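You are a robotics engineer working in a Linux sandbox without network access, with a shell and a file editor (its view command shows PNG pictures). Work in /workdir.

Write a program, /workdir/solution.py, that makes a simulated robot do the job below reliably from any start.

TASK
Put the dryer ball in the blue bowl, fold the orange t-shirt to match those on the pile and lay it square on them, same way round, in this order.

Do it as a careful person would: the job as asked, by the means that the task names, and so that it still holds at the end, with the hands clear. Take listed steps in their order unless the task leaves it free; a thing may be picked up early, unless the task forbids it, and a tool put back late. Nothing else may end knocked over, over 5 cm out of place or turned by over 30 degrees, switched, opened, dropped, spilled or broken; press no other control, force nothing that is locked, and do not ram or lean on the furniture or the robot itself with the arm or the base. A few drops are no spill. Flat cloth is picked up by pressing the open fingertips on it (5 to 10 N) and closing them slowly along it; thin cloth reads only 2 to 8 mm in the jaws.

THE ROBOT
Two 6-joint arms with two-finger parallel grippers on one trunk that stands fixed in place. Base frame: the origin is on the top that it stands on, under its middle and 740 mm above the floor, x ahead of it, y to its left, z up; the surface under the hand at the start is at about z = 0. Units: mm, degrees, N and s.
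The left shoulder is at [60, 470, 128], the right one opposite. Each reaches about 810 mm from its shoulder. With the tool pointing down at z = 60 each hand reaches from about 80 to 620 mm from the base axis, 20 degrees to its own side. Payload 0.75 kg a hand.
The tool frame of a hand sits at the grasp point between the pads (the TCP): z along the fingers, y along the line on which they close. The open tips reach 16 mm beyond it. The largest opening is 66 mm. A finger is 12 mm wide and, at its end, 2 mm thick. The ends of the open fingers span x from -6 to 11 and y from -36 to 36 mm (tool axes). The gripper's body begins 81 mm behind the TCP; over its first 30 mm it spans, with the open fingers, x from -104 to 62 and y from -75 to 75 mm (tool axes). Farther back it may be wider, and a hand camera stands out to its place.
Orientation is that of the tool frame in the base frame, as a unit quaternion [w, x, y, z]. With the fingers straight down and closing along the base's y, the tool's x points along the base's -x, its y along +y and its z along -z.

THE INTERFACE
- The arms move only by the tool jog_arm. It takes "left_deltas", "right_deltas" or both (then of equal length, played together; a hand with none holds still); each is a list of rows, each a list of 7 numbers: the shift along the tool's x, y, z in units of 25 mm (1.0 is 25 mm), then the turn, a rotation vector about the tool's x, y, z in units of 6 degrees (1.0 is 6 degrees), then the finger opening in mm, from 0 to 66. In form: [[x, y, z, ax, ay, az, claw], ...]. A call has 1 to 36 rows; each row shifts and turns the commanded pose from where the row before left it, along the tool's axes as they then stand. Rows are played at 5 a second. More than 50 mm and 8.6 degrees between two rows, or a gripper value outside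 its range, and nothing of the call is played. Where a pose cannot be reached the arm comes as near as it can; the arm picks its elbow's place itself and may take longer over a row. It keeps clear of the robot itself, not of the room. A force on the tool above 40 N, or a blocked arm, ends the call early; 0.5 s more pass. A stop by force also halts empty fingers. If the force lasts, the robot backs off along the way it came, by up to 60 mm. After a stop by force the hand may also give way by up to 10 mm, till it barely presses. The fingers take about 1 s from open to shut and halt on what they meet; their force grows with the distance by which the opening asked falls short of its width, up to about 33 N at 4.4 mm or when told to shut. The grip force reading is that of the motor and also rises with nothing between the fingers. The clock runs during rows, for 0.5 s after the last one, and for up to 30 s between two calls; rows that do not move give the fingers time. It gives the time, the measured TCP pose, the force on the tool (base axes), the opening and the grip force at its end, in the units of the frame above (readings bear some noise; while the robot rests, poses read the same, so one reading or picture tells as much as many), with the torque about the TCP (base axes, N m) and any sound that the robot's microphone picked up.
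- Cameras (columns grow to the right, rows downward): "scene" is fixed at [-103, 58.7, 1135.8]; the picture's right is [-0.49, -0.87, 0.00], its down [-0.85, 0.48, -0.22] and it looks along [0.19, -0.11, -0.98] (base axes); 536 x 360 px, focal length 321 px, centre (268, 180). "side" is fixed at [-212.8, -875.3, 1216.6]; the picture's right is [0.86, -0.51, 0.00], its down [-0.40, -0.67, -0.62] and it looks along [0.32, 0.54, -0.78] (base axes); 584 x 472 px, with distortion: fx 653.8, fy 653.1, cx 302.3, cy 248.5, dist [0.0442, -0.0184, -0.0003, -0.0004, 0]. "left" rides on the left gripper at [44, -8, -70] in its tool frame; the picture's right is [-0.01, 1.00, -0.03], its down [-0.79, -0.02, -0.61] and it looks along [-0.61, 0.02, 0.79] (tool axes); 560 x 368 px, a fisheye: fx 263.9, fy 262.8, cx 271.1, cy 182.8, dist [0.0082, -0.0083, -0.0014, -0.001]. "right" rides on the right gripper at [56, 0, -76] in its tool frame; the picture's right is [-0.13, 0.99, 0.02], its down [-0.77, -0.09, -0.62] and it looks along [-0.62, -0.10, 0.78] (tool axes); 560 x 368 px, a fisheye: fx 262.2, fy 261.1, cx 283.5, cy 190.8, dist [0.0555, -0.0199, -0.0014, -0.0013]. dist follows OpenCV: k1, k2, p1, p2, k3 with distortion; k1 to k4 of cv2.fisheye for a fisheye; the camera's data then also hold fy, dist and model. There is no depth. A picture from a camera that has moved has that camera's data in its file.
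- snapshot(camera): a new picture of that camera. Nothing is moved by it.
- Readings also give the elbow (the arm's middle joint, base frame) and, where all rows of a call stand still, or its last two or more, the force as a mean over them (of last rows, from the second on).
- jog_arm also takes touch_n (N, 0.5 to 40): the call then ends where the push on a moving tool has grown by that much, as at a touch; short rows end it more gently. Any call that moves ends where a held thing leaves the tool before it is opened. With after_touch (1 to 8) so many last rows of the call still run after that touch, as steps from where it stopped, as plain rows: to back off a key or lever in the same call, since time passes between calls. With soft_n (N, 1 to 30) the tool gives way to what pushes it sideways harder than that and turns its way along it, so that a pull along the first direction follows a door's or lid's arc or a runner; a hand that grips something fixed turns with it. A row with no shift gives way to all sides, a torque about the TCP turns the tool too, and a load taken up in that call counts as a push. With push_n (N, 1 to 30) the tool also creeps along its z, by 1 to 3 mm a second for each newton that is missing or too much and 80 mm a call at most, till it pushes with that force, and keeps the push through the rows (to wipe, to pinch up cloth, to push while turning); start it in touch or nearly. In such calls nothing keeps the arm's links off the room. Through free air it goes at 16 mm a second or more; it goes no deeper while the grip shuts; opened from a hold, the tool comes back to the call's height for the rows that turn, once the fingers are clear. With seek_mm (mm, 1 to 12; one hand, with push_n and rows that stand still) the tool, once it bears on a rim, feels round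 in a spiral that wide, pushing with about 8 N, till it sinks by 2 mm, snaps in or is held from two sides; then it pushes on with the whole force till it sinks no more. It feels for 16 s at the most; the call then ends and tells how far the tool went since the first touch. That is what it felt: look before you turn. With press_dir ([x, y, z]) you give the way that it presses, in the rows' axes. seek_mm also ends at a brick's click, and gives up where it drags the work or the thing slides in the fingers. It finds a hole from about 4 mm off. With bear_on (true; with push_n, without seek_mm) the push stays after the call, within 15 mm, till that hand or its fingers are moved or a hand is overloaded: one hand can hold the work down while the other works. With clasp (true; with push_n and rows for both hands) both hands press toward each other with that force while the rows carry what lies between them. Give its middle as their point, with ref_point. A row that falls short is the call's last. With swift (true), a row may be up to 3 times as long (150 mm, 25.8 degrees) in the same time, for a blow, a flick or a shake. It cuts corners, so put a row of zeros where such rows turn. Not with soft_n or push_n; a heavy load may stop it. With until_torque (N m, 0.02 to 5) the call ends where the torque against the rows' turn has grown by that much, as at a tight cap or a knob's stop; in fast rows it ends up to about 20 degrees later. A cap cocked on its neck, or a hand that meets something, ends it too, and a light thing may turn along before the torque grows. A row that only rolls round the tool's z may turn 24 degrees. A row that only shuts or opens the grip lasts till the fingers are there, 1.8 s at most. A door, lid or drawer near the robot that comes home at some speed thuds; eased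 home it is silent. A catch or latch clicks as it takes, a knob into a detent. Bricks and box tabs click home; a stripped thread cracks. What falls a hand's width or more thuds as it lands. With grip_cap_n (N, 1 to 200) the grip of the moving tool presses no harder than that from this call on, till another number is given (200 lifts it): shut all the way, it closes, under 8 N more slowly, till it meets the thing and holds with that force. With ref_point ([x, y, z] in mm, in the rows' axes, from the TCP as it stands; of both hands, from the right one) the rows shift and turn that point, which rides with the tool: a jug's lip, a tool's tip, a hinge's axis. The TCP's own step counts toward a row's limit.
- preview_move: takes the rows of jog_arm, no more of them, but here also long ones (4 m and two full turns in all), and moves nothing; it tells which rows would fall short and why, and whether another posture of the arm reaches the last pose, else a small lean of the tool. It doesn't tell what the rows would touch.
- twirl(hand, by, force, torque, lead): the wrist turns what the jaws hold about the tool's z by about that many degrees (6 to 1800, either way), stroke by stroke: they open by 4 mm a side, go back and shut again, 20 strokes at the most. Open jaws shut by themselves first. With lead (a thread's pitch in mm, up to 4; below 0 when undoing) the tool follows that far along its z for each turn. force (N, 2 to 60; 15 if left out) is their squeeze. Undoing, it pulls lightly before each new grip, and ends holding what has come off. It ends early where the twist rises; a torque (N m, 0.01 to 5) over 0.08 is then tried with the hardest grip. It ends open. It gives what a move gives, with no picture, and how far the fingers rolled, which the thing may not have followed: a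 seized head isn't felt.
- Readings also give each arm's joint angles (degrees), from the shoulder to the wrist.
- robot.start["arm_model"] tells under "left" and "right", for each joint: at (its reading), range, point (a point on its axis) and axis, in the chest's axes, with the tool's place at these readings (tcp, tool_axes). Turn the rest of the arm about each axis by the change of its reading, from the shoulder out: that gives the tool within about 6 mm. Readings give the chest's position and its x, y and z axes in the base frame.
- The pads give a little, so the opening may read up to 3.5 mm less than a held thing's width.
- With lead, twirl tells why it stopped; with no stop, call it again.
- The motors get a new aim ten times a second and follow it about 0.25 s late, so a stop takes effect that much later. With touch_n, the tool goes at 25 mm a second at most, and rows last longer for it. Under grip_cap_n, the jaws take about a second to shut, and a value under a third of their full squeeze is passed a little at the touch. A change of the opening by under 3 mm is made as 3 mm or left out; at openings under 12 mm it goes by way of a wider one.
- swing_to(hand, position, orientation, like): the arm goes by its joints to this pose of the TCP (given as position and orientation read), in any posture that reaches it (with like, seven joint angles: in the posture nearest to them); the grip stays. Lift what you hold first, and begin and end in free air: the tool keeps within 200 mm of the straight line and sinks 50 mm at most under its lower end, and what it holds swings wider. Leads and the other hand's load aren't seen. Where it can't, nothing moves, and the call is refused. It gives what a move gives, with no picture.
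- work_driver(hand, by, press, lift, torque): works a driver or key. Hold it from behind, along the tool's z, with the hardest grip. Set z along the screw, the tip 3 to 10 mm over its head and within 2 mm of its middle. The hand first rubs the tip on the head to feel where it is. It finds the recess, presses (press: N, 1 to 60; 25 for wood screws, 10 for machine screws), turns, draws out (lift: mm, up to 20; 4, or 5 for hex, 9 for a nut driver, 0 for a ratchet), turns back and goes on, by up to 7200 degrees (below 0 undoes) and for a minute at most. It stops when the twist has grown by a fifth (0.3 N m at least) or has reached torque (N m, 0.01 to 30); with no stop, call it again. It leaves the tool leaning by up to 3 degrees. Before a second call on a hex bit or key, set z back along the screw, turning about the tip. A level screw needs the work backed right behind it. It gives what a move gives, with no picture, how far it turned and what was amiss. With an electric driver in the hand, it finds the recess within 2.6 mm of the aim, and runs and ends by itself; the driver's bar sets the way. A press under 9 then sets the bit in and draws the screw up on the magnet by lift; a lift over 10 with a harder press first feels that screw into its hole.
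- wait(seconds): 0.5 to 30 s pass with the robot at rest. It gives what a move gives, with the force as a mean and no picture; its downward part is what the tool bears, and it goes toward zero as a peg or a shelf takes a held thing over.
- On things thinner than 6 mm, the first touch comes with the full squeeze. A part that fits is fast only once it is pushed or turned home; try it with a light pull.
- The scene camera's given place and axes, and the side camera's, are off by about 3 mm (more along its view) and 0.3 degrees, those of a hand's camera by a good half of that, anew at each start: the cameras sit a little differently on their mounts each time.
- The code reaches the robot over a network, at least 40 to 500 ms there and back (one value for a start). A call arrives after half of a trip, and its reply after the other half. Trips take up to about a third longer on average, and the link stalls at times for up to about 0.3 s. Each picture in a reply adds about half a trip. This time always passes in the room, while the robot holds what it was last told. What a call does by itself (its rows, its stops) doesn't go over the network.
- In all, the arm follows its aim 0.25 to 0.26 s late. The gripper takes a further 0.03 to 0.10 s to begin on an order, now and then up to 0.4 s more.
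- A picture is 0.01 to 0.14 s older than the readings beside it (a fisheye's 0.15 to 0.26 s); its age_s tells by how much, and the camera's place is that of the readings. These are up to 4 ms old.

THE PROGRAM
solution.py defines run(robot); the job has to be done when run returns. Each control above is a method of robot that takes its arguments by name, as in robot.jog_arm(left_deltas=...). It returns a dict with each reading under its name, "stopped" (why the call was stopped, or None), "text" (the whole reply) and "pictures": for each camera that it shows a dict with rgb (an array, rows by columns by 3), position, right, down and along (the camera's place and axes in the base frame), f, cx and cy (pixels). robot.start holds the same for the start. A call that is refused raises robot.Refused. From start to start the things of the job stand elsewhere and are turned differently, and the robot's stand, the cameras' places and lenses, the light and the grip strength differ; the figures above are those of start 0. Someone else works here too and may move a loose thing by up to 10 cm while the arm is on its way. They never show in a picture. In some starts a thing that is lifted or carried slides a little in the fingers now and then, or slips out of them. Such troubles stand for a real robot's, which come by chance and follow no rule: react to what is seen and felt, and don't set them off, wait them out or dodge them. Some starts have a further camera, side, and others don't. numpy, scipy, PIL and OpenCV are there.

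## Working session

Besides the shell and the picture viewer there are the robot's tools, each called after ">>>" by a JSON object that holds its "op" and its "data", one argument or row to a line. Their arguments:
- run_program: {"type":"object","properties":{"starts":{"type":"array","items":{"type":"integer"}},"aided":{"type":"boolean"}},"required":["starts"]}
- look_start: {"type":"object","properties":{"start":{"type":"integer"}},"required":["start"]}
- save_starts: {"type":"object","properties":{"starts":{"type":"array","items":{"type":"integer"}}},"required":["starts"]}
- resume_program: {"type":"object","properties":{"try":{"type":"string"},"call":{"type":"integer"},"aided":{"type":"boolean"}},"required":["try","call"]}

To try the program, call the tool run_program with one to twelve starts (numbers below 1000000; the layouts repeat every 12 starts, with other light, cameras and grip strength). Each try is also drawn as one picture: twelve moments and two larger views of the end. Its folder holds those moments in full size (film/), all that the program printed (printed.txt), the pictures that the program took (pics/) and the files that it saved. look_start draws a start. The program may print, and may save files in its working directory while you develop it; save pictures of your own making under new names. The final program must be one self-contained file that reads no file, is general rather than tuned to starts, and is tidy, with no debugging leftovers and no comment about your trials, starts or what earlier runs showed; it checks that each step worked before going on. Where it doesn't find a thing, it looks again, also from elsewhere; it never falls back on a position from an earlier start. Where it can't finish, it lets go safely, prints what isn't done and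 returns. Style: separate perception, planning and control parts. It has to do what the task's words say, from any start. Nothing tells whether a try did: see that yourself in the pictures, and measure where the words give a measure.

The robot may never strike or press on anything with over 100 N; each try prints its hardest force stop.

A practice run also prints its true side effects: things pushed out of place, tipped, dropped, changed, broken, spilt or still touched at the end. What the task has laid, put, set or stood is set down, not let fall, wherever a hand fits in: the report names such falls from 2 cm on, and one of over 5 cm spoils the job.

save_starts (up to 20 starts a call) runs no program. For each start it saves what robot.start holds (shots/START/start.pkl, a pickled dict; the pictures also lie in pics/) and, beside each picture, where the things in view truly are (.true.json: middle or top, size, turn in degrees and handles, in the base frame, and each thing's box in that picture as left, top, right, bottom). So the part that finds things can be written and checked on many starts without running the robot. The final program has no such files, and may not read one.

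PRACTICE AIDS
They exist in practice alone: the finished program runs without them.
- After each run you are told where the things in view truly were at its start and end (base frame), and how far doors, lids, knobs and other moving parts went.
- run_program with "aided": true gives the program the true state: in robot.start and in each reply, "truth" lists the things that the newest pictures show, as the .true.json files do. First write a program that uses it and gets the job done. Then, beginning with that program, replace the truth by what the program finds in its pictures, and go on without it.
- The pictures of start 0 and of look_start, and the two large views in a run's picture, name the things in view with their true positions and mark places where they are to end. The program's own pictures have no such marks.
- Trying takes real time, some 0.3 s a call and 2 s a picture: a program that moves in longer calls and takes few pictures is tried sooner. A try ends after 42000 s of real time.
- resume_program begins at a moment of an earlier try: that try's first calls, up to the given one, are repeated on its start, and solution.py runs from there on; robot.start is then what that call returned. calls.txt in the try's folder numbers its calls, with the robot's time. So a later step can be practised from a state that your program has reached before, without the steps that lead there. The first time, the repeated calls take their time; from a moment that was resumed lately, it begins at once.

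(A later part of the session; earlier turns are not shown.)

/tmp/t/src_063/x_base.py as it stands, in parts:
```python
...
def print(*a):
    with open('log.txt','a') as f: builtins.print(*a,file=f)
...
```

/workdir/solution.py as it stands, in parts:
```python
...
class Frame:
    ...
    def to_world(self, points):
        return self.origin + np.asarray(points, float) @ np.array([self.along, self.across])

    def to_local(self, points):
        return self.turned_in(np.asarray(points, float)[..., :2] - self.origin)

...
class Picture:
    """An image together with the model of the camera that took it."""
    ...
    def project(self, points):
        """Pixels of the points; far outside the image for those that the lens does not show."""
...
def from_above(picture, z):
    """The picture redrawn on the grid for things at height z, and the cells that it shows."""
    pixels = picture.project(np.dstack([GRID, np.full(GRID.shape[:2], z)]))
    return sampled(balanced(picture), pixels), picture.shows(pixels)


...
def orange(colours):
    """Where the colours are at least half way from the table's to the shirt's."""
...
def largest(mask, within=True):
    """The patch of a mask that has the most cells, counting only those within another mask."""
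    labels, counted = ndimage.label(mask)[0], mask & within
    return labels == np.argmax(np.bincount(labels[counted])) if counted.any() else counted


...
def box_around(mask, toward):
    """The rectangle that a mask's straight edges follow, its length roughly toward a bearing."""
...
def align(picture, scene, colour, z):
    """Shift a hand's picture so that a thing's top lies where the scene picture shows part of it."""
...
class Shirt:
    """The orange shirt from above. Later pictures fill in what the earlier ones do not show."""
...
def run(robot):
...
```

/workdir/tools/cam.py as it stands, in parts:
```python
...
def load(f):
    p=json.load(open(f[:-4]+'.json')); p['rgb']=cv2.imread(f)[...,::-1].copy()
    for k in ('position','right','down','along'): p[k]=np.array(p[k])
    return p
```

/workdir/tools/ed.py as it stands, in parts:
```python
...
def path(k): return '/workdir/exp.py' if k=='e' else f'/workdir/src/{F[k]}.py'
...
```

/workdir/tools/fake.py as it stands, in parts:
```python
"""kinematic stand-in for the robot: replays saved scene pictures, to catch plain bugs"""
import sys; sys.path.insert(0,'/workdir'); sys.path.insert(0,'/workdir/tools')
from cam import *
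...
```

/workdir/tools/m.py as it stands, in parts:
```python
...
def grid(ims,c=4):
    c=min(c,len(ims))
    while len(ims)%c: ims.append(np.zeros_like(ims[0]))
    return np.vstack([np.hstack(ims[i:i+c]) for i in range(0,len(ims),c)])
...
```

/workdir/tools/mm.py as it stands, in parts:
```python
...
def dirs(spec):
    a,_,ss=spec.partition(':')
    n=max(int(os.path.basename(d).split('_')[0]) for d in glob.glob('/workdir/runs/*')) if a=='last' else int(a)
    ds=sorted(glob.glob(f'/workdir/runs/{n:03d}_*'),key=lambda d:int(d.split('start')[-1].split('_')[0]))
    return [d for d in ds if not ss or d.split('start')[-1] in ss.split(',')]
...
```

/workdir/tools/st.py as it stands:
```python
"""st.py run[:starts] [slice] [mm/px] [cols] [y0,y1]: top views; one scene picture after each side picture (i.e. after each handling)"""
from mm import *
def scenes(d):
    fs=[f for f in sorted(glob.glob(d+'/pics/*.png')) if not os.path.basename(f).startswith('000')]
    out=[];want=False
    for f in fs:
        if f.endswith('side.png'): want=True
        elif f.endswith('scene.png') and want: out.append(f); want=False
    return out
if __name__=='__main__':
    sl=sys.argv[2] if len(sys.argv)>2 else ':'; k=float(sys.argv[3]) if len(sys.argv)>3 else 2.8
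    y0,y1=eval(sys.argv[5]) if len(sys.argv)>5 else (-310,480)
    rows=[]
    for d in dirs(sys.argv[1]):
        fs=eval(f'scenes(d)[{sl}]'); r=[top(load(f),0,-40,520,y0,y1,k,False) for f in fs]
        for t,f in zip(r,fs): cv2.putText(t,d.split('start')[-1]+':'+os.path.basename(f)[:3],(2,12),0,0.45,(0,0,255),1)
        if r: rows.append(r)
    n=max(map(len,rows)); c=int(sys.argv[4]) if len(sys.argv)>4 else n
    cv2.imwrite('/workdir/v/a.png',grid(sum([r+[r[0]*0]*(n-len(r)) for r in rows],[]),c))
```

>>> {"op": "run_program", "data": {
  "starts": [444,445,446,447,448,449,450,451,452,453,454,455]
}}

```text
start 444: the program ran to its end; ended at 340 s after 208 calls; force stops 0; side effects: none; picture: runs/064_start444/film.png
truly, at the start (base frame, mm): dryer ball middle [100.0, 258.0, 27.0], turned 71.0 degrees; blue bowl top [272.0, -494.0, 3.0], turned 97.0 degrees; orange t-shirt middle [270.0, -110.0, 20.0], its own corners (two of the hem, then the upper outer ends) [[311.0, -109.0, 2.0], [319.0, -85.0, 1.0], [238.0, -19.0, 1.0], [392.0, -172.0, 1.0]], the middle of its top edge [281.0, -158.0, 1.0], 28% lying open; folded t-shirt middle [336.0, 383.0, 51.0], turned 91.0 degrees; folded t-shirt middle [328.0, 375.0, 30.0], turned 92.0 degrees; folded t-shirt middle [334.0, 384.0, 10.0], turned 89.0 degrees; enamel bowl middle [272.0, -494.0, 19.0], turned 97.0 degrees; side brush middle [265.0, 832.0, 41.0], turned 88.0 degrees
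truly, at the end (base frame, mm): dryer ball middle [270.0, -495.0, 31.0], turned -16.0 degrees; blue bowl top [272.0, -494.0, 3.0], turned 97.0 degrees; orange t-shirt middle [345.0, 381.0, 77.0], its own corners (two of the hem, then the upper outer ends) [[264.0, 356.0, 71.0], [268.0, 386.0, 73.0], [330.0, 358.0, 90.0], [294.0, 383.0, 88.0]], the middle of its top edge [244.0, 367.0, 63.0], 24% lying open; folded t-shirt middle [334.0, 380.0, 51.0], turned 93.0 degrees; enamel bowl middle [272.0, -494.0, 19.0], turned 97.0 degrees; folded t-shirt middle [327.0, 370.0, 30.0], turned 94.0 degrees; folded t-shirt middle [332.0, 376.0, 10.0], turned 91.0 degrees

start 445: the program ran to its end; ended at 443 s after 224 calls; force stops 0; side effects: none; picture: runs/064_start445/film.png
truly, at the start (base frame, mm): dryer ball middle [56.0, 200.0, 26.0], turned -123.0 degrees; blue bowl top [237.0, -402.0, 3.0], turned 83.0 degrees; orange t-shirt middle [157.0, -86.0, 20.0], its own corners (two of the hem, then the upper outer ends) [[199.0, -91.0, 2.0], [209.0, -69.0, 0.0], [139.0, 8.0, 0.0], [269.0, -166.0, 1.0]], the middle of its top edge [161.0, -135.0, 0.0], 28% lying open; enamel bowl middle [237.0, -402.0, 20.0], turned 83.0 degrees; folded t-shirt middle [291.0, 293.0, 51.0], turned 96.0 degrees; folded t-shirt middle [285.0, 283.0, 30.0], turned 97.0 degrees; folded t-shirt middle [289.0, 289.0, 9.0], turned 95.0 degrees; side brush middle [284.0, 767.0, 39.0], turned 84.0 degrees
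truly, at the end (base frame, mm): dryer ball middle [235.0, -408.0, 30.0], turned -133.0 degrees; blue bowl top [237.0, -403.0, 3.0], turned 82.0 degrees; orange t-shirt middle [300.0, 292.0, 76.0], its own corners (two of the hem, then the upper outer ends) [[227.0, 258.0, 76.0], [224.0, 296.0, 69.0], [287.0, 255.0, 75.0], [248.0, 318.0, 78.0]], the middle of its top edge [206.0, 274.0, 84.0], 24% lying open; enamel bowl middle [237.0, -403.0, 20.0], turned 82.0 degrees; folded t-shirt middle [294.0, 290.0, 51.0], turned 98.0 degrees; folded t-shirt middle [288.0, 281.0, 30.0], turned 99.0 degrees; folded t-shirt middle [292.0, 284.0, 9.0], turned 96.0 degrees; side brush middle [284.0, 767.0, 39.0], turned 84.0 degrees; side brush middle [125.0, 784.0, 39.0], turned 84.0 degrees

start 446: the program ran to its end; ended at 338 s after 220 calls; force stops 0; side effects: none; picture: runs/064_start446/film.png
truly, at the start (base frame, mm): dryer ball middle [105.0, 292.0, 21.0], turned 118.0 degrees; blue bowl top [294.0, -416.0, -2.0], turned 52.0 degrees; orange t-shirt middle [205.0, -49.0, 15.0], its own corners (two of the hem, then the upper outer ends) [[239.0, -72.0, -4.0], [259.0, -58.0, -4.0], [233.0, 43.0, -5.0], [267.0, -171.0, -4.0]], the middle of its top edge [185.0, -94.0, -5.0], 29% lying open; enamel bowl middle [294.0, -416.0, 13.0], turned 52.0 degrees; folded t-shirt middle [301.0, 358.0, 46.0], turned 93.0 degrees; folded t-shirt middle [294.0, 351.0, 25.0], turned 95.0 degrees; folded t-shirt middle [300.0, 360.0, 4.0], turned 92.0 degrees
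truly, at the end (base frame, mm): dryer ball middle [287.0, -414.0, 25.0], turned 43.0 degrees; blue bowl top [294.0, -416.0, -2.0], turned 52.0 degrees; orange t-shirt middle [322.0, 352.0, 69.0], its own corners (two of the hem, then the upper outer ends) [[251.0, 323.0, 64.0], [237.0, 368.0, 61.0], [317.0, 298.0, 72.0], [264.0, 320.0, 76.0]], the middle of its top edge [209.0, 345.0, 58.0], 26% lying open; folded t-shirt middle [302.0, 355.0, 46.0], turned 98.0 degrees; enamel bowl middle [294.0, -416.0, 13.0], turned 52.0 degrees; folded t-shirt middle [296.0, 344.0, 25.0], turned 99.0 degrees; folded t-shirt middle [300.0, 351.0, 4.0], turned 96.0 degrees; side brush middle [196.0, 818.0, 36.0], turned 92.0 degrees

start 447: the program ran to its end; ended at 365 s after 232 calls; force stops 0; side effects: none; picture: runs/064_start447/film.png
truly, at the start (base frame, mm): dryer ball middle [18.0, 328.0, 21.0], turned -59.0 degrees; blue bowl top [158.0, -292.0, 0.0], turned 103.0 degrees; orange t-shirt middle [242.0, -38.0, 17.0], its own corners (two of the hem, then the upper outer ends) [[281.0, -51.0, -1.0], [296.0, -32.0, -2.0], [244.0, 59.0, -3.0], [334.0, -139.0, -2.0]], the middle of its top edge [235.0, -86.0, -3.0], 29% lying open; folded t-shirt middle [233.0, 254.0, 48.0], turned 107.0 degrees; folded t-shirt middle [229.0, 243.0, 27.0], turned 108.0 degrees; folded t-shirt middle [232.0, 250.0, 6.0], turned 105.0 degrees; enamel bowl middle [158.0, -292.0, 17.0], turned 103.0 degrees
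truly, at the end (base frame, mm): dryer ball middle [156.0, -301.0, 25.0], turned -143.0 degrees; blue bowl top [159.0, -294.0, 0.0], turned 104.0 degrees; orange t-shirt middle [242.0, 251.0, 73.0], its own corners (two of the hem, then the upper outer ends) [[163.0, 219.0, 66.0], [163.0, 250.0, 67.0], [231.0, 251.0, 85.0], [207.0, 291.0, 69.0]], the middle of its top edge [130.0, 224.0, 60.0], 26% lying open; folded t-shirt middle [233.0, 251.0, 48.0], turned 107.0 degrees; folded t-shirt middle [228.0, 240.0, 27.0], turned 108.0 degrees; folded t-shirt middle [232.0, 244.0, 6.0], turned 107.0 degrees; enamel bowl middle [159.0, -294.0, 17.0], turned 104.0 degrees

start 448: the program ran to its end; ended at 414 s after 223 calls; force stops 0; side effects: none; picture: runs/064_start448/film.png
truly, at the start (base frame, mm): dryer ball middle [73.0, 311.0, 24.0], turned 72.0 degrees; blue bowl top [357.0, -252.0, 4.0], turned 75.0 degrees; orange t-shirt middle [249.0, 45.0, 21.0], its own corners (two of the hem, then the upper outer ends) [[280.0, 17.0, 2.0], [301.0, 28.0, 1.0], [290.0, 132.0, 1.0], [293.0, -85.0, 2.0]], the middle of its top edge [224.0, 3.0, 1.0], 28% lying open; enamel bowl middle [357.0, -252.0, 20.0], turned 75.0 degrees; folded t-shirt middle [284.0, 332.0, 52.0], turned 89.0 degrees; folded t-shirt middle [276.0, 326.0, 31.0], turned 90.0 degrees; folded t-shirt middle [283.0, 334.0, 10.0], turned 88.0 degrees
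truly, at the end (base frame, mm): dryer ball middle [354.0, -249.0, 28.0], turned 31.0 degrees; blue bowl top [357.0, -252.0, 4.0], turned 75.0 degrees; orange t-shirt middle [286.0, 324.0, 77.0], its own corners (two of the hem, then the upper outer ends) [[215.0, 297.0, 69.0], [228.0, 333.0, 74.0], [276.0, 262.0, 79.0], [288.0, 352.0, 71.0]], the middle of its top edge [169.0, 319.0, 61.0], 25% lying open; folded t-shirt middle [286.0, 326.0, 52.0], turned 89.0 degrees; folded t-shirt middle [278.0, 319.0, 31.0], turned 90.0 degrees; folded t-shirt middle [285.0, 325.0, 10.0], turned 88.0 degrees; enamel bowl middle [357.0, -252.0, 20.0], turned 75.0 degrees; side brush middle [253.0, 913.0, 38.0], turned 88.0 degrees

start 449: the program ran to its end; ended at 374 s after 215 calls; force stops 0; side effects: none; picture: runs/064_start449/film.png
truly, at the start (base frame, mm): dryer ball middle [72.0, 268.0, 24.0], turned 17.0 degrees; blue bowl top [266.0, -323.0, 2.0], turned 69.0 degrees; orange t-shirt middle [296.0, -90.0, 18.0], its own corners (two of the hem, then the upper outer ends) [[328.0, -117.0, 0.0], [349.0, -104.0, -1.0], [333.0, -1.0, -1.0], [346.0, -218.0, -1.0]], the middle of its top edge [272.0, -133.0, -1.0], 29% lying open; enamel bowl middle [266.0, -323.0, 17.0], turned 69.0 degrees; folded t-shirt middle [307.0, 313.0, 50.0], turned 84.0 degrees; folded t-shirt middle [301.0, 312.0, 28.0], turned 85.0 degrees; folded t-shirt middle [308.0, 320.0, 8.0], turned 82.0 degrees
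truly, at the end (base frame, mm): dryer ball middle [262.0, -324.0, 27.0], turned -27.0 degrees; blue bowl top [266.0, -323.0, 2.0], turned 69.0 degrees; orange t-shirt middle [323.0, 308.0, 75.0], its own corners (two of the hem, then the upper outer ends) [[252.0, 294.0, 68.0], [254.0, 326.0, 69.0], [273.0, 284.0, 83.0], [273.0, 332.0, 82.0]], the middle of its top edge [225.0, 322.0, 62.0], 26% lying open; folded t-shirt middle [305.0, 313.0, 50.0], turned 88.0 degrees; folded t-shirt middle [304.0, 310.0, 28.0], turned 86.0 degrees; enamel bowl middle [266.0, -323.0, 17.0], turned 69.0 degrees; folded t-shirt middle [310.0, 315.0, 8.0], turned 84.0 degrees; side brush middle [228.0, 834.0, 35.0], turned 89.0 degrees

start 450: the program ran to its end; ended at 446 s after 231 calls; force stops 0; side effects: none; picture: runs/064_start450/film.png
truly, at the start (base frame, mm): dryer ball middle [23.0, 187.0, 17.0], turned -88.0 degrees; blue bowl top [364.0, -310.0, -6.0], turned 94.0 degrees; orange t-shirt middle [180.0, -134.0, 11.0], its own corners (two of the hem, then the upper outer ends) [[211.0, -162.0, -7.0], [232.0, -150.0, -8.0], [219.0, -46.0, -9.0], [226.0, -264.0, -8.0]], the middle of its top edge [155.0, -177.0, -8.0], 28% lying open; enamel bowl middle [364.0, -310.0, 11.0], turned 94.0 degrees; folded t-shirt middle [313.0, 358.0, 42.0], turned 102.0 degrees; folded t-shirt middle [307.0, 350.0, 21.0], turned 103.0 degrees; folded t-shirt middle [311.0, 355.0, 0.0], turned 100.0 degrees
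truly, at the end (base frame, mm): dryer ball middle [365.0, -307.0, 21.0], turned -127.0 degrees; blue bowl top [364.0, -310.0, -6.0], turned 94.0 degrees; orange t-shirt middle [333.0, 352.0, 66.0], its own corners (two of the hem, then the upper outer ends) [[256.0, 326.0, 62.0], [251.0, 352.0, 63.0], [319.0, 296.0, 66.0], [309.0, 407.0, 62.0]], the middle of its top edge [212.0, 349.0, 54.0], 26% lying open; folded t-shirt middle [320.0, 353.0, 42.0], turned 100.0 degrees; folded t-shirt middle [315.0, 345.0, 21.0], turned 102.0 degrees; folded t-shirt middle [319.0, 346.0, 0.0], turned 100.0 degrees; enamel bowl middle [364.0, -310.0, 11.0], turned 94.0 degrees; side brush middle [273.0, 803.0, 33.0], turned 87.0 degrees; side brush middle [114.0, 812.0, 33.0], turned 87.0 degrees

start 451: the program ran to its end; ended at 405 s after 240 calls; force stops 0; side effects: none; picture: runs/064_start451/film.png
truly, at the start (base frame, mm): dryer ball middle [33.0, 269.0, 16.0], turned -140.0 degrees; blue bowl top [150.0, -222.0, -6.0], turned 103.0 degrees; orange t-shirt middle [242.0, 55.0, 11.0], its own corners (two of the hem, then the upper outer ends) [[281.0, 40.0, -7.0], [297.0, 58.0, -8.0], [248.0, 151.0, -9.0], [330.0, -50.0, -8.0]], the middle of its top edge [233.0, 7.0, -8.0], 29% lying open; folded t-shirt middle [318.0, 385.0, 42.0], turned 100.0 degrees; folded t-shirt middle [312.0, 374.0, 21.0], turned 101.0 degrees; enamel bowl middle [150.0, -222.0, 9.0], turned 103.0 degrees; folded t-shirt middle [316.0, 381.0, 0.0], turned 98.0 degrees
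truly, at the end (base frame, mm): dryer ball middle [144.0, -222.0, 20.0], turned -135.0 degrees; blue bowl top [150.0, -222.0, -6.0], turned 103.0 degrees; orange t-shirt middle [323.0, 384.0, 66.0], its own corners (two of the hem, then the upper outer ends) [[253.0, 338.0, 62.0], [250.0, 385.0, 64.0], [291.0, 364.0, 73.0], [286.0, 426.0, 62.0]], the middle of its top edge [210.0, 359.0, 57.0], 28% lying open; folded t-shirt middle [320.0, 384.0, 42.0], turned 101.0 degrees; folded t-shirt middle [315.0, 374.0, 21.0], turned 103.0 degrees; folded t-shirt middle [320.0, 377.0, 0.0], turned 101.0 degrees; enamel bowl middle [150.0, -222.0, 9.0], turned 103.0 degrees

start 452: the program ran to its end; ended at 474 s after 247 calls; force stops 0; side effects: none; picture: runs/064_start452/film.png
truly, at the start (base frame, mm): dryer ball middle [11.0, 204.0, 25.0], turned -77.0 degrees; blue bowl top [224.0, -253.0, 3.0], turned 101.0 degrees; orange t-shirt middle [243.0, 22.0, 20.0], its own corners (two of the hem, then the upper outer ends) [[284.0, 13.0, 1.0], [297.0, 34.0, 0.0], [236.0, 118.0, 0.0], [346.0, -69.0, 1.0]], the middle of its top edge [242.0, -27.0, 0.0], 29% lying open; enamel bowl middle [224.0, -253.0, 19.0], turned 101.0 degrees; folded t-shirt middle [305.0, 393.0, 51.0], turned 89.0 degrees; folded t-shirt middle [297.0, 386.0, 30.0], turned 90.0 degrees; folded t-shirt middle [305.0, 394.0, 9.0], turned 88.0 degrees
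truly, at the end (base frame, mm): dryer ball middle [220.0, -249.0, 29.0], turned -76.0 degrees; blue bowl top [224.0, -252.0, 3.0], turned 103.0 degrees; orange t-shirt middle [313.0, 393.0, 76.0], its own corners (two of the hem, then the upper outer ends) [[248.0, 354.0, 66.0], [248.0, 402.0, 69.0], [292.0, 386.0, 90.0], [255.0, 420.0, 74.0]], the middle of its top edge [194.0, 385.0, 63.0], 26% lying open; folded t-shirt middle [304.0, 390.0, 51.0], turned 88.0 degrees; folded t-shirt middle [296.0, 384.0, 30.0], turned 89.0 degrees; folded t-shirt middle [304.0, 389.0, 9.0], turned 87.0 degrees; enamel bowl middle [224.0, -252.0, 19.0], turned 103.0 degrees

start 453: the program ran to its end; ended at 304 s after 187 calls; force stops 0; side effects: none; picture: runs/064_start453/film.png
truly, at the start (base frame, mm): dryer ball middle [-4.0, 279.0, 23.0], turned 82.0 degrees; blue bowl top [240.0, -349.0, 2.0], turned 61.0 degrees; orange t-shirt middle [230.0, 13.0, 19.0], its own corners (two of the hem, then the upper outer ends) [[270.0, 0.0, 1.0], [285.0, 20.0, -1.0], [231.0, 109.0, -1.0], [325.0, -87.0, 0.0]], the middle of its top edge [225.0, -36.0, -1.0], 29% lying open; enamel bowl middle [240.0, -349.0, 18.0], turned 61.0 degrees; folded t-shirt middle [204.0, 274.0, 50.0], turned 92.0 degrees; folded t-shirt middle [196.0, 268.0, 29.0], turned 93.0 degrees; folded t-shirt middle [204.0, 277.0, 8.0], turned 90.0 degrees
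truly, at the end (base frame, mm): dryer ball middle [241.0, -348.0, 27.0], turned 8.0 degrees; blue bowl top [240.0, -349.0, 2.0], turned 61.0 degrees; orange t-shirt middle [218.0, 275.0, 74.0], its own corners (two of the hem, then the upper outer ends) [[137.0, 272.0, 70.0], [147.0, 286.0, 69.0], [210.0, 215.0, 76.0], [192.0, 337.0, 70.0]], the middle of its top edge [109.0, 275.0, 62.0], 26% lying open; enamel bowl middle [240.0, -349.0, 18.0], turned 61.0 degrees; folded t-shirt middle [204.0, 274.0, 50.0], turned 92.0 degrees; folded t-shirt middle [196.0, 268.0, 29.0], turned 93.0 degrees; folded t-shirt middle [204.0, 277.0, 8.0], turned 90.0 degrees; side brush middle [192.0, 840.0, 39.0], turned 91.0 degrees

start 454: the program ran to its end; ended at 285 s after 190 calls; force stops 0; side effects: none; picture: runs/064_start454/film.png
truly, at the start (base frame, mm): dryer ball middle [-5.0, 331.0, 19.0], turned 40.0 degrees; blue bowl top [257.0, -308.0, -2.0], turned 53.0 degrees; orange t-shirt middle [179.0, -21.0, 15.0], its own corners (two of the hem, then the upper outer ends) [[221.0, -27.0, -3.0], [232.0, -6.0, -4.0], [165.0, 74.0, -5.0], [289.0, -104.0, -4.0]], the middle of its top edge [182.0, -70.0, -4.0], 29% lying open; enamel bowl middle [257.0, -308.0, 15.0], turned 53.0 degrees; folded t-shirt middle [281.0, 317.0, 46.0], turned 80.0 degrees; folded t-shirt middle [275.0, 320.0, 25.0], turned 81.0 degrees; folded t-shirt middle [282.0, 324.0, 4.0], turned 79.0 degrees
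truly, at the end (base frame, mm): dryer ball middle [253.0, -303.0, 23.0], turned 77.0 degrees; blue bowl top [256.0, -307.0, -2.0], turned 53.0 degrees; orange t-shirt middle [288.0, 321.0, 70.0], its own corners (two of the hem, then the upper outer ends) [[210.0, 313.0, 66.0], [216.0, 357.0, 67.0], [261.0, 277.0, 70.0], [267.0, 380.0, 67.0]], the middle of its top edge [175.0, 338.0, 61.0], 27% lying open; folded t-shirt middle [281.0, 317.0, 46.0], turned 80.0 degrees; folded t-shirt middle [275.0, 320.0, 25.0], turned 81.0 degrees; folded t-shirt middle [282.0, 324.0, 4.0], turned 79.0 degrees; enamel bowl middle [256.0, -307.0, 15.0], turned 53.0 degrees; side brush middle [211.0, 829.0, 36.0], turned 90.0 degrees

start 455: the program ran to its end; ended at 391 s after 224 calls; force stops 0; side effects: none; picture: runs/064_start455/film.png
truly, at the start (base frame, mm): dryer ball middle [52.0, 163.0, 23.0], turned 119.0 degrees; blue bowl top [221.0, -325.0, 0.0], turned 64.0 degrees; orange t-shirt middle [160.0, -83.0, 17.0], its own corners (two of the hem, then the upper outer ends) [[192.0, -110.0, -1.0], [213.0, -98.0, -3.0], [197.0, 6.0, -3.0], [210.0, -211.0, -2.0]], the middle of its top edge [136.0, -127.0, -3.0], 29% lying open; enamel bowl middle [221.0, -325.0, 17.0], turned 64.0 degrees; folded t-shirt middle [272.0, 296.0, 48.0], turned 105.0 degrees; folded t-shirt middle [267.0, 287.0, 27.0], turned 106.0 degrees; folded t-shirt middle [271.0, 292.0, 6.0], turned 104.0 degrees
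truly, at the end (base frame, mm): dryer ball middle [216.0, -322.0, 27.0], turned 126.0 degrees; blue bowl top [221.0, -325.0, 0.0], turned 64.0 degrees; orange t-shirt middle [292.0, 303.0, 73.0], its own corners (two of the hem, then the upper outer ends) [[215.0, 277.0, 66.0], [206.0, 322.0, 61.0], [274.0, 320.0, 77.0], [234.0, 282.0, 80.0]], the middle of its top edge [175.0, 282.0, 60.0], 27% lying open; folded t-shirt middle [280.0, 300.0, 48.0], turned 103.0 degrees; folded t-shirt middle [275.0, 289.0, 27.0], turned 104.0 degrees; folded t-shirt middle [279.0, 294.0, 6.0], turned 102.0 degrees; enamel bowl middle [221.0, -325.0, 17.0], turned 64.0 degrees; side brush middle [192.0, 838.0, 34.0], turned 91.0 degrees
```

```bash
cd /workdir; for d in runs/064_*; do echo $d $(wc -c < $d/printed.txt) $(cat $d/printed.txt); done; ls runs/064_start444/film; python -c "
import cv2,glob
for f in sorted(glob.glob('runs/064_start444/film/*'))[-4:]+['runs/064_start444/film.png']: print(f,cv2.imread(f).shape)"; cat tools/mm.py
```

```text
runs/064_start444 0
runs/064_start445 0
runs/064_start446 0
runs/064_start447 0
runs/064_start448 0
runs/064_start449 0
runs/064_start450 0
runs/064_start451 0
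runs/064_start452 0
runs/064_start453 0
runs/064_start454 0
runs/064_start455 0
00_0s.png
01_34s.png
02_86s.png
03_111s.png
04_165s.png
05_190s.png
06_221s.png
07_243s.png
08_279s.png
09_290s.png
10_319s.png
11_340s.png
runs/064_start444/film/08_279s.png (400, 640, 3)
runs/064_start444/film/09_290s.png (400, 640, 3)
runs/064_start444/film/10_319s.png (400, 640, 3)
runs/064_start444/film/11_340s.png (400, 640, 3)
runs/064_start444/film.png (1000, 1280, 3)
"""mm.py run[:s1,s2] [cams] [slice a:b of pictures] [W]: pictures of every start of a run"""
from m import *
def dirs(spec):
    a,_,ss=spec.partition(':')
    n=max(int(os.path.basename(d).split('_')[0]) for d in glob.glob('/workdir/runs/*')) if a=='last' else int(a)
    ds=sorted(glob.glob(f'/workdir/runs/{n:03d}_*'),key=lambda d:int(d.split('start')[-1].split('_')[0]))
    return [d for d in ds if not ss or d.split('start')[-1] in ss.split(',')]
if __name__=='__main__':
    cams=(sys.argv[2] if len(sys.argv)>2 else 'scene,side,left,right').split(',')
    sl=sys.argv[3] if len(sys.argv)>3 else ':'
    W=int(sys.argv[4]) if len(sys.argv)>4 else 420
    rows=[]
    for d in dirs(sys.argv[1]):
        fs=[f for f in sorted(glob.glob(d+'/pics/*.png')) if os.path.basename(f)[:-4].split('_')[1] in cams and not os.path.basename(f).startswith('000')]
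        fs=eval(f'fs[{sl}]') if ':' in sl else [fs[int(i)] for i in sl.split(',') if -len(fs)<=int(i)<len(fs)]
        r=[tile(f,W,W*5//6) for f in fs]
        for t in r: cv2.putText(t,'s'+d.split('start')[-1],(4,34),0,0.55,(0,0,255),2)
        rows.append(r)
    n=max(map(len,rows)); c=max(1,1700//W)
    if n<=c: c=c//n*n
    ims=[]
    for r in rows: ims+=r+[np.zeros((W*5//6,W,3),np.uint8)]*((n-len(r)) if n<=c else (-len(r))%c)
    cv2.imwrite('/workdir/v/a.png',grid(ims,c))
```

View /workdir/runs/064_start445/film.png

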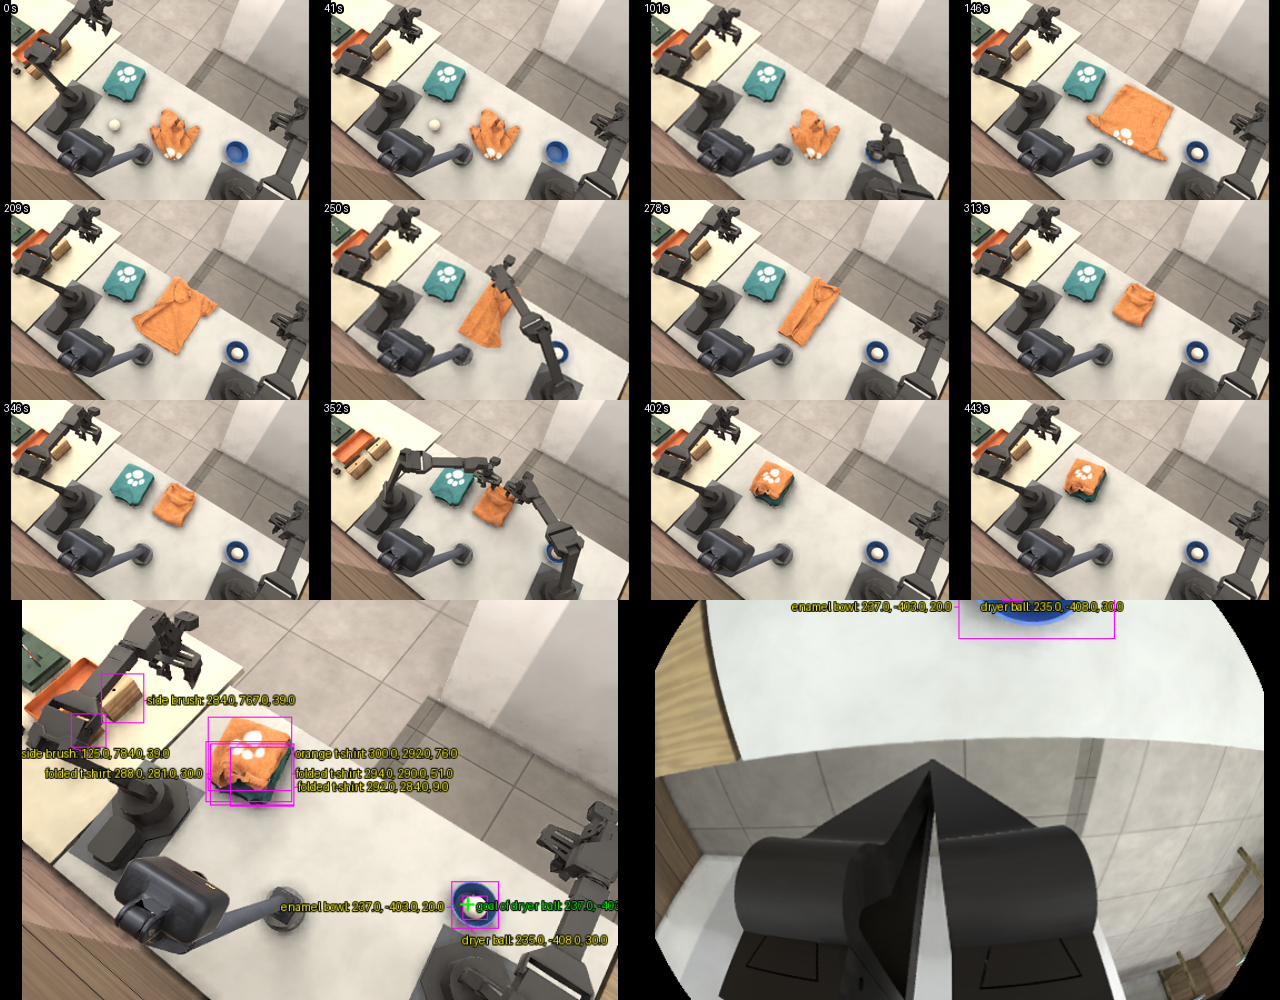

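```bash
cd /workdir/tools; cat > /tmp/t/fin.py <<'E'
"""fin.py run[:starts]: last scene picture, redrawn from above at the stack's level, with the pile's first outline; sizes"""
import sys; sys.path[:0]=['/workdir','/workdir/tools']
from st import *
import solution as S
ims=[]
for d in dirs(sys.argv[1]):
    fs=sorted(glob.glob(d+'/pics/*_scene.png')); p=S.Picture(load(fs[-1]))
    later=[S.Picture(load(f)) for f in sorted(glob.glob(d+'/pics/*.png')) if f>fs[-1]]
    for q in later: S.align(q,p,S.orange,S.STACK_LEVEL)
    sh=S.Shirt([p]+later,S.STACK_LEVEL); b=S.box_around(sh.mask,0)
    loc=b.frame.to_local(sh.outline.points); out=np.maximum(np.abs(loc)-[b.length/2,b.width/2],0).max()
    print(d.split('start')[-1],f'L{b.length:.0f} W{b.width:.0f} centre {np.int_(b.frame.origin)} a{b.frame.angle:.0f} fill {sh.area/b.length/b.width:.2f} out {out:.0f} extra pics {len(later)}')
    u,v=np.meshgrid(np.arange(160,-160,-1.0),np.arange(150,-150,-1.0),indexing='ij')
    pts=np.dstack([b.frame.to_world(np.dstack([u,v])),np.full(u.shape,S.STACK_LEVEL)])
    q=later[-1] if later else p
    px=q.project(pts).astype(np.float32)
    im=cv2.remap(q.rgb,px[...,0],px[...,1],cv2.INTER_CUBIC).clip(0,255).astype(np.uint8)[...,::-1].copy()
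    cv2.putText(im,d.split('start')[-1],(2,14),0,0.5,(0,0,255),2); ims.append(im)
cv2.imwrite('/workdir/v/a.png',grid(ims,4))
E
rm -f ../v/a.png; python /tmp/t/fin.py 64
```

```text
444 L233 W170 centre [331 382] a8 fill 0.90 out 4 extra pics 0
445 L213 W187 centre [288 281] a9 fill 0.88 out 3 extra pics 1
446 L235 W188 centre [301 347] a9 fill 0.90 out 4 extra pics 0
447 L227 W181 centre [226 233] a15 fill 0.94 out 1 extra pics 0
448 L234 W177 centre [265 315] a4 fill 0.90 out 4 extra pics 0
449 L230 W180 centre [310 308] a-4 fill 0.93 out 3 extra pics 1
450 L235 W186 centre [318 351] a8 fill 0.93 out 3 extra pics 1
451 L238 W189 centre [303 382] a12 fill 0.92 out 4 extra pics 0
452 L236 W184 centre [301 398] a3 fill 0.90 out 4 extra pics 1
453 L229 W177 centre [200 277] a-2 fill 0.92 out 2 extra pics 0
454 L227 W190 centre [275 324] a-9 fill 0.93 out 4 extra pics 0
455 L231 W183 centre [275 302] a10 fill 0.92 out 3 extra pics 0
```

View /workdir/v/a.png

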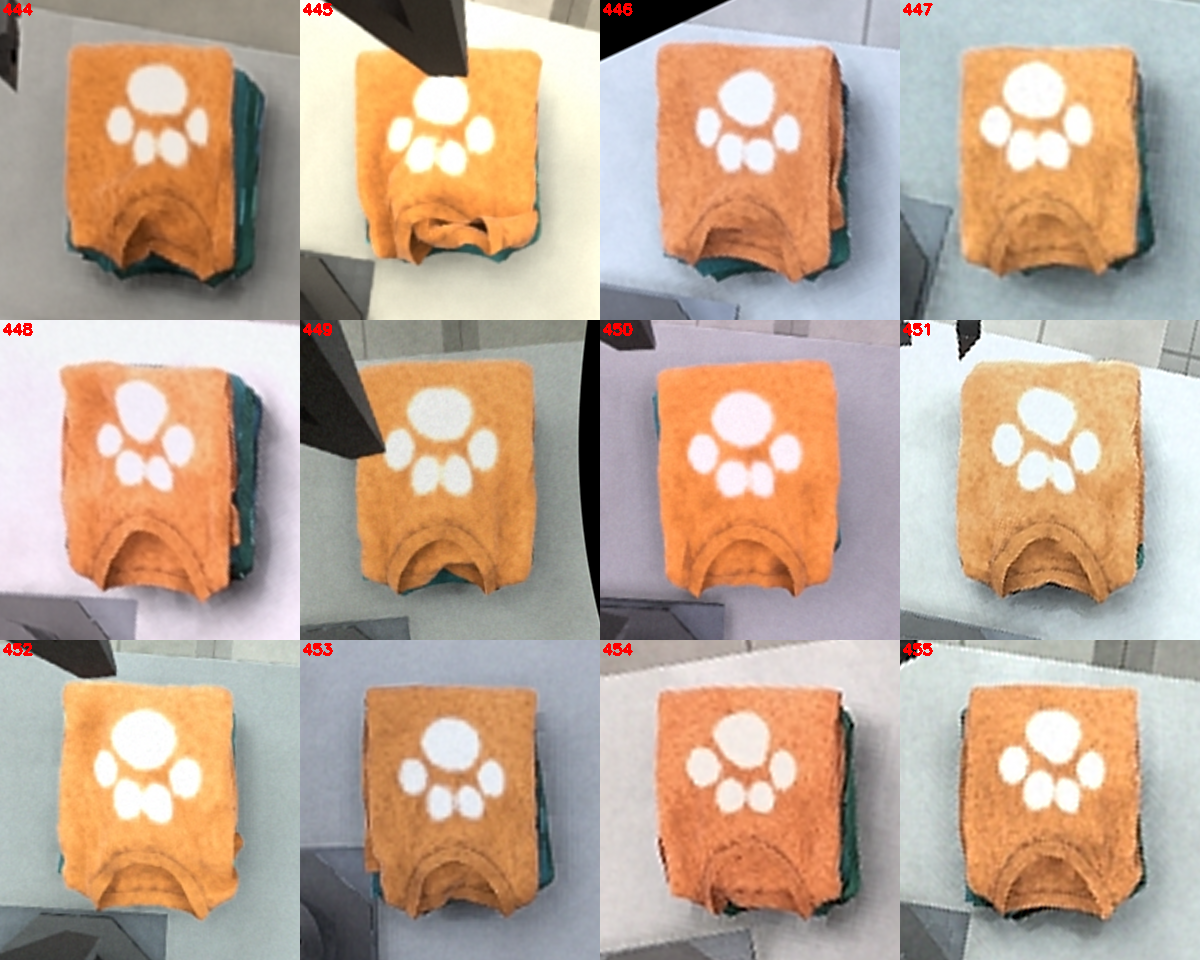

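```bash
cd /workdir/tools; cat > /tmp/t/chg.py <<'E'
"""chg.py run:start [cols]: top views of each scene picture in which the shirt differs from the one before"""
import sys; sys.path[:0]=['/workdir','/workdir/tools']
from st import *
import solution as S
ims=[]
for d in dirs(sys.argv[1]):
    last=None; row=[]
    for f in sorted(glob.glob(d+'/pics/*_scene.png')):
        p=S.Picture(load(f)); c,seen=S.from_above(p,4); m=S.largest(S.orange(c)&seen,S.BETWEEN_ARMS)
        if last is not None and (m^last).sum()*4<900: continue
        last=m; t=top(load(f),0,0,520,-260,260,1.7,False)
        cv2.putText(t,d.split('start')[-1]+':'+os.path.basename(f)[:3],(2,12),0,0.45,(0,0,255),1); row.append(t)
    ims+=eval(f'row[{sys.argv[3]}]') if len(sys.argv)>3 else row
cv2.imwrite('/workdir/v/a.png',grid(ims,int(sys.argv[2])))
E
rm -f ../v/a.png; python /tmp/t/chg.py 64:445 5 2:22
```

```text
(no output)
```

View /workdir/v/a.png

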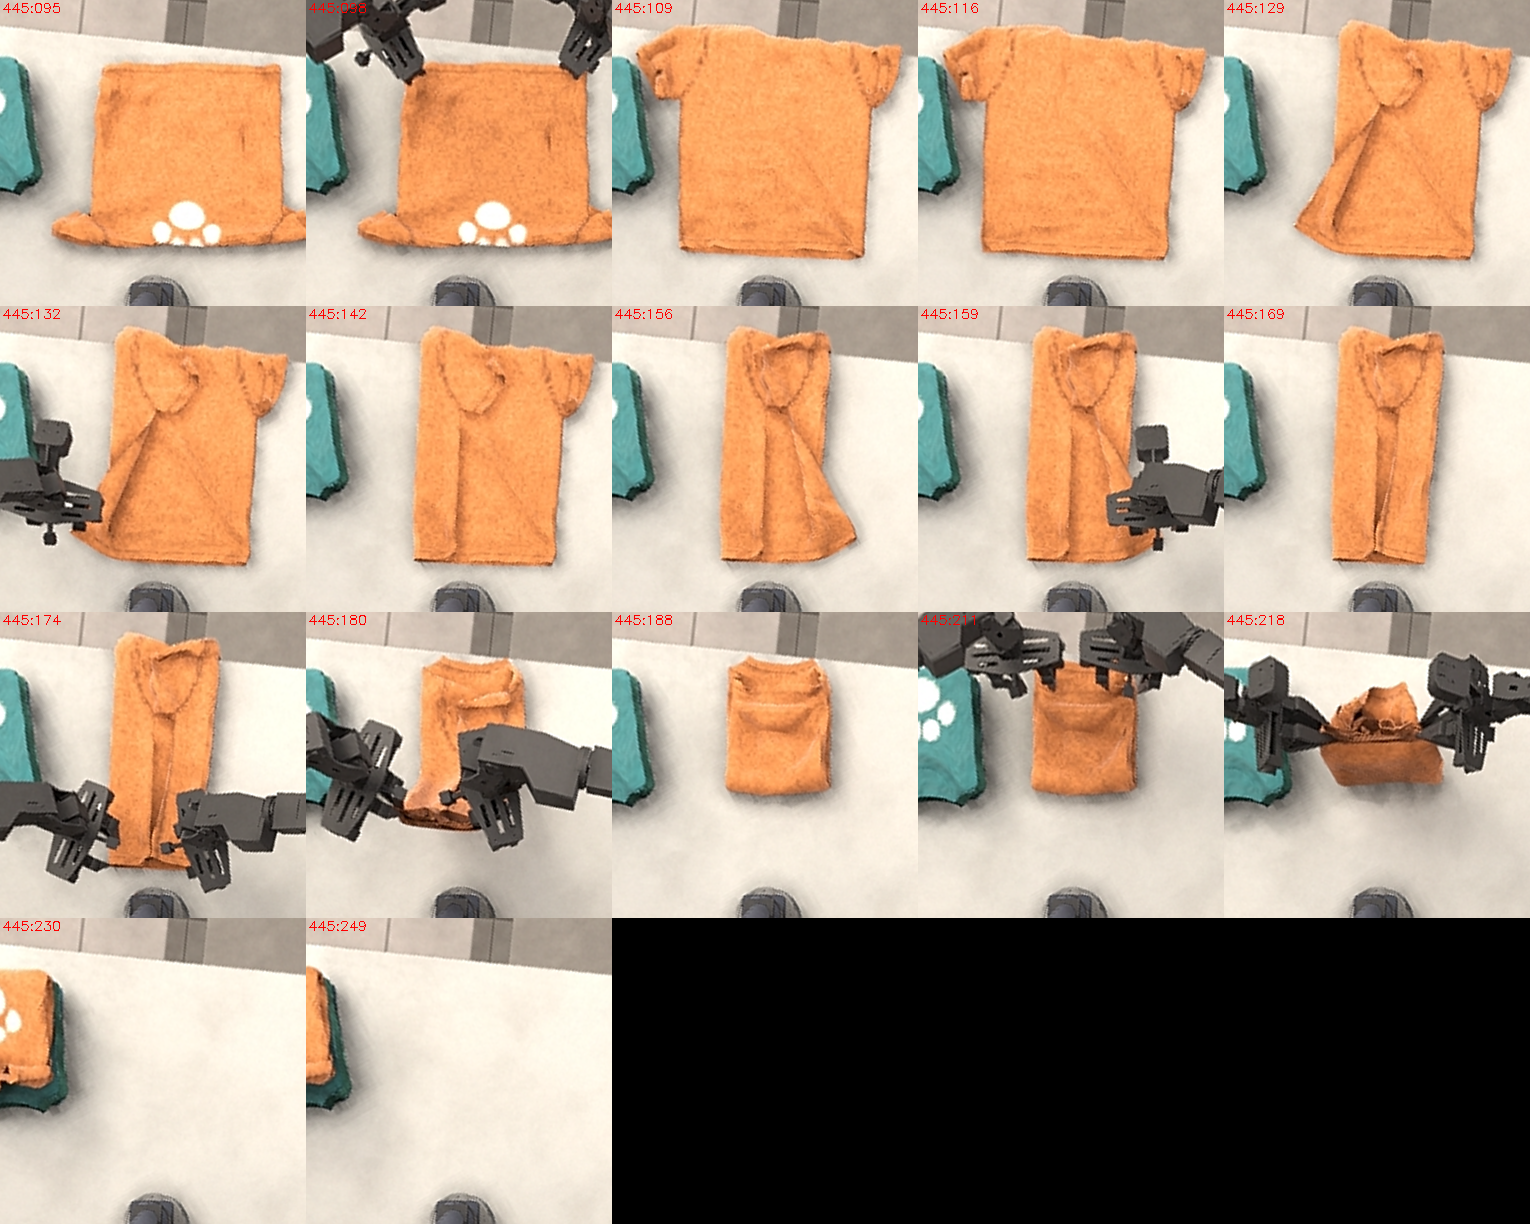

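```bash
cd /workdir; ls runs/064_start445/pics | grep png | tail -14 | tr '\n' ' '; sed -n '208,235p' runs/064_start445/calls.txt | cut -c1-220; sed -n '/^def lifting/,/^def making_way/p' src/3_planning.py; grep -n "^def " src/3_planning.py | tail -16
```

```text
191_scene.png 207_scene.png 208_scene.png 209_scene.png 211_scene.png 212_left.png 213_right.png 218_scene.png 230_scene.png 232_left.png 234_scene.png 236_left.png 249_scene.png 251_left.png 208 405.8 s jog_arm
209 406.2 s snapshot
210 410.0 s jog_arm
211 414.3 s jog_arm
212 417.8 s jog_arm
213 418.9 s jog_arm
214 420.1 s jog_arm
215 421.3 s jog_arm
216 422.4 s jog_arm
217 423.5 s jog_arm
218 424.6 s jog_arm
219 429.5 s jog_arm
220 434.0 s jog_arm
221 434.4 s snapshot
222 438.5 s jog_arm
223 438.9 s snapshot
224 442.9 s jog_arm
def lifting(shirt, deeper, parcel, hang):
    """Lift the parcel, which lies face down, near its collar end till it stands on its fold."""
    parcel = box_around(shirt.mask, parcel.frame.angle)
    held = parcel.frame.moved(hang - parcel.length / 2)
    grips = side_grips(shirt, held, 9 + deeper / 6)
    return Handling(grips, {
        hand: [Waypoint(held.point(-back * hang, across, up * hang),
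                        rolled(hand, held.angle, roll, lean), speed=140)
               for back, up, roll, lean in ((0.2, 0.55, 45, 45), (0.7, 1, 85, 55))]
        for hand, across in taut(grips, held, 20).items()})


def fold_place(pile, parcel):
    """A frame on the pile where the parcel's fold is aimed at."""
    return pile.frame.moved(parcel.length / 2 + 3, 3)


def laying_on(fold, hand, hang, beyond):
    """The path on which a hanging parcel is let down beyond the place for its fold and drawn back.

    The hands roll right over, which tautens the collar, and come down last, so that it is not tucked under.
    """
    end = fold.point(9 - hang, 0, PILE_TOP + 24)
    lean = np.interp(reach(hand, end), (100, 250), (0, 38))
    last_roll = fullest_roll(hand, end, fold.angle, lean)

    def turn(back):
        roll = np.interp(back, (0.3, 0.9), (min(146, last_roll), last_roll))
        return rolled(hand, fold.angle, roll, 55 + back * (lean - 55))

    path = [Waypoint(fold.point(beyond - 90, -SWING, PILE_TOP + hang + 30), turn(0), speed=100)]
    for back, up in ((0, 1.06), (0.3, 0.76), (0.66, 0.44), (0.88, 0.31)):
        tip = fold.point(beyond - back * hang, -SWING * (1 - back), PILE_TOP + 4 + up * hang)
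        path.append(Waypoint(tip, turn(back), speed=110))
    # A stretched arm sags as it draws back.
    above = fold.point(15 - hang, 0, PILE_TOP + np.interp(reach(hand, fold.origin), (400, 700), (50, 63)))
    return path + [Waypoint(above, turn(1), speed=60), Waypoint(end, turn(1), speed=50)]


def stacking(holds, parcel, hang, pile, beyond):
    """Carry the lifted parcel over to the pile and lay it down face up."""
    fold, paths = fold_place(pile, parcel), {}
    half = np.linalg.norm(holds["left"].tip - holds["right"].tip) / 2
    for hand, hold in holds.items():
        paths[hand] = [hold._replace(tip=at_height(hold.tip, PILE_TOP + hang + 30)),
                       *laying_on(fold.moved(0, half * SIDE[hand]), hand, hang, beyond)]
    return paths


def smoothing(holds):
    """Strokes outward from between where the hands let go, which take the slack out of the collar."""
    left, right = (holds[hand].tip for hand in HANDS)
    frame = Frame((left + right) / 2, bearing(left - right) - 90)
    # The stretched right arm keeps its hold best, so its stroke ends where the cloth is to stay.
    ends = {"left": [(0, 45), (0, 75)], "right": [(0, -47), (3, -68)]}
    return {hand: [Waypoint(frame.point(*end, STACK_LEVEL - 4), hold.turn, 0.0, 40) for end in ends[hand]]
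            for hand, hold in holds.items()}


def shifting(parcel, place, z):
    """Strokes on two opposite corners of the parcel, which shift it to a place."""
    strokes, diagonal = {}, parcel.frame.angle + 43
    for hand, side in SIDE.items():
        start, end = (frame.point(58 * side, 54 * side, z - 4) for frame in (parcel.frame, place))
        turn = tool(yaw_closing_along(hand, start, diagonal, -30), -15 * side, diagonal)
        strokes[hand] = [Waypoint(tip, turn, 0.0, 40) for tip in (start, end + 8 * unit(end - start))]
    return strokes


def slid(pile, first, last):
    """The pile after it has slid from one distance to another along its track.

    The track leads straight to the left of the pile's own place, and in a curve to its right.
    """
    def on_track(distance):
        arm = Frame((-SLIDE_RADIUS, 0), np.degrees(min(distance, 0) / SLIDE_RADIUS))
        return Frame(arm.point(SLIDE_RADIUS, max(distance, 0)), arm.angle)

    start, end = on_track(first), on_track(last)
    return pile._replace(frame=Frame(pile.frame.to_world(start.to_local(end.origin)),
                                     pile.frame.angle + end.angle - start.angle))


def reach_beyond(pile, parcel, hang, reaches):
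    """How far beyond its place on the pile the right hand can take the parcel."""
    fold = fold_place(pile, parcel).moved(0, -55)
    return next((beyond for beyond in range(40, -1, -2)
                 if all(reaches(step.tip + [4, 4, 0], step.turn)
                        for step in laying_on(fold, "right", hang, beyond)[:3])), -1)


def slide_for_reach(pile, distance, parcel, hang, reaches):
    """Where on its track the right hand reaches the pile with ease."""
    for goal in np.arange(distance, -181, -5):
        if reach_beyond(slid(pile, distance, goal), parcel, hang, reaches) >= 36:
            return goal - 13
    raise Setback("the pile is too far from the right hand")


def making_way(parcel, hang, room):
296:def arch(start, end, rise, first_turn, last_turn):
308:def sleeve_fold(shirt, deeper, body, hand, room):
331:def corner_fold(shirt, deeper, body, hand, room):
357:def drawing_in(shirt, deeper, body, fits):
374:def half_fold(grips, collar):
385:def lifting(shirt, deeper, parcel, hang):
397:def fold_place(pile, parcel):
402:def laying_on(fold, hand, hang, beyond):
424:def stacking(holds, parcel, hang, pile, beyond):
434:def smoothing(holds):
444:def shifting(parcel, place, z):
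454:def slid(pile, first, last):
468:def reach_beyond(pile, parcel, hang, reaches):
476:def slide_for_reach(pile, distance, parcel, hang, reaches):
484:def making_way(parcel, hang, room):
491:def sliding(pile, first, last):
```

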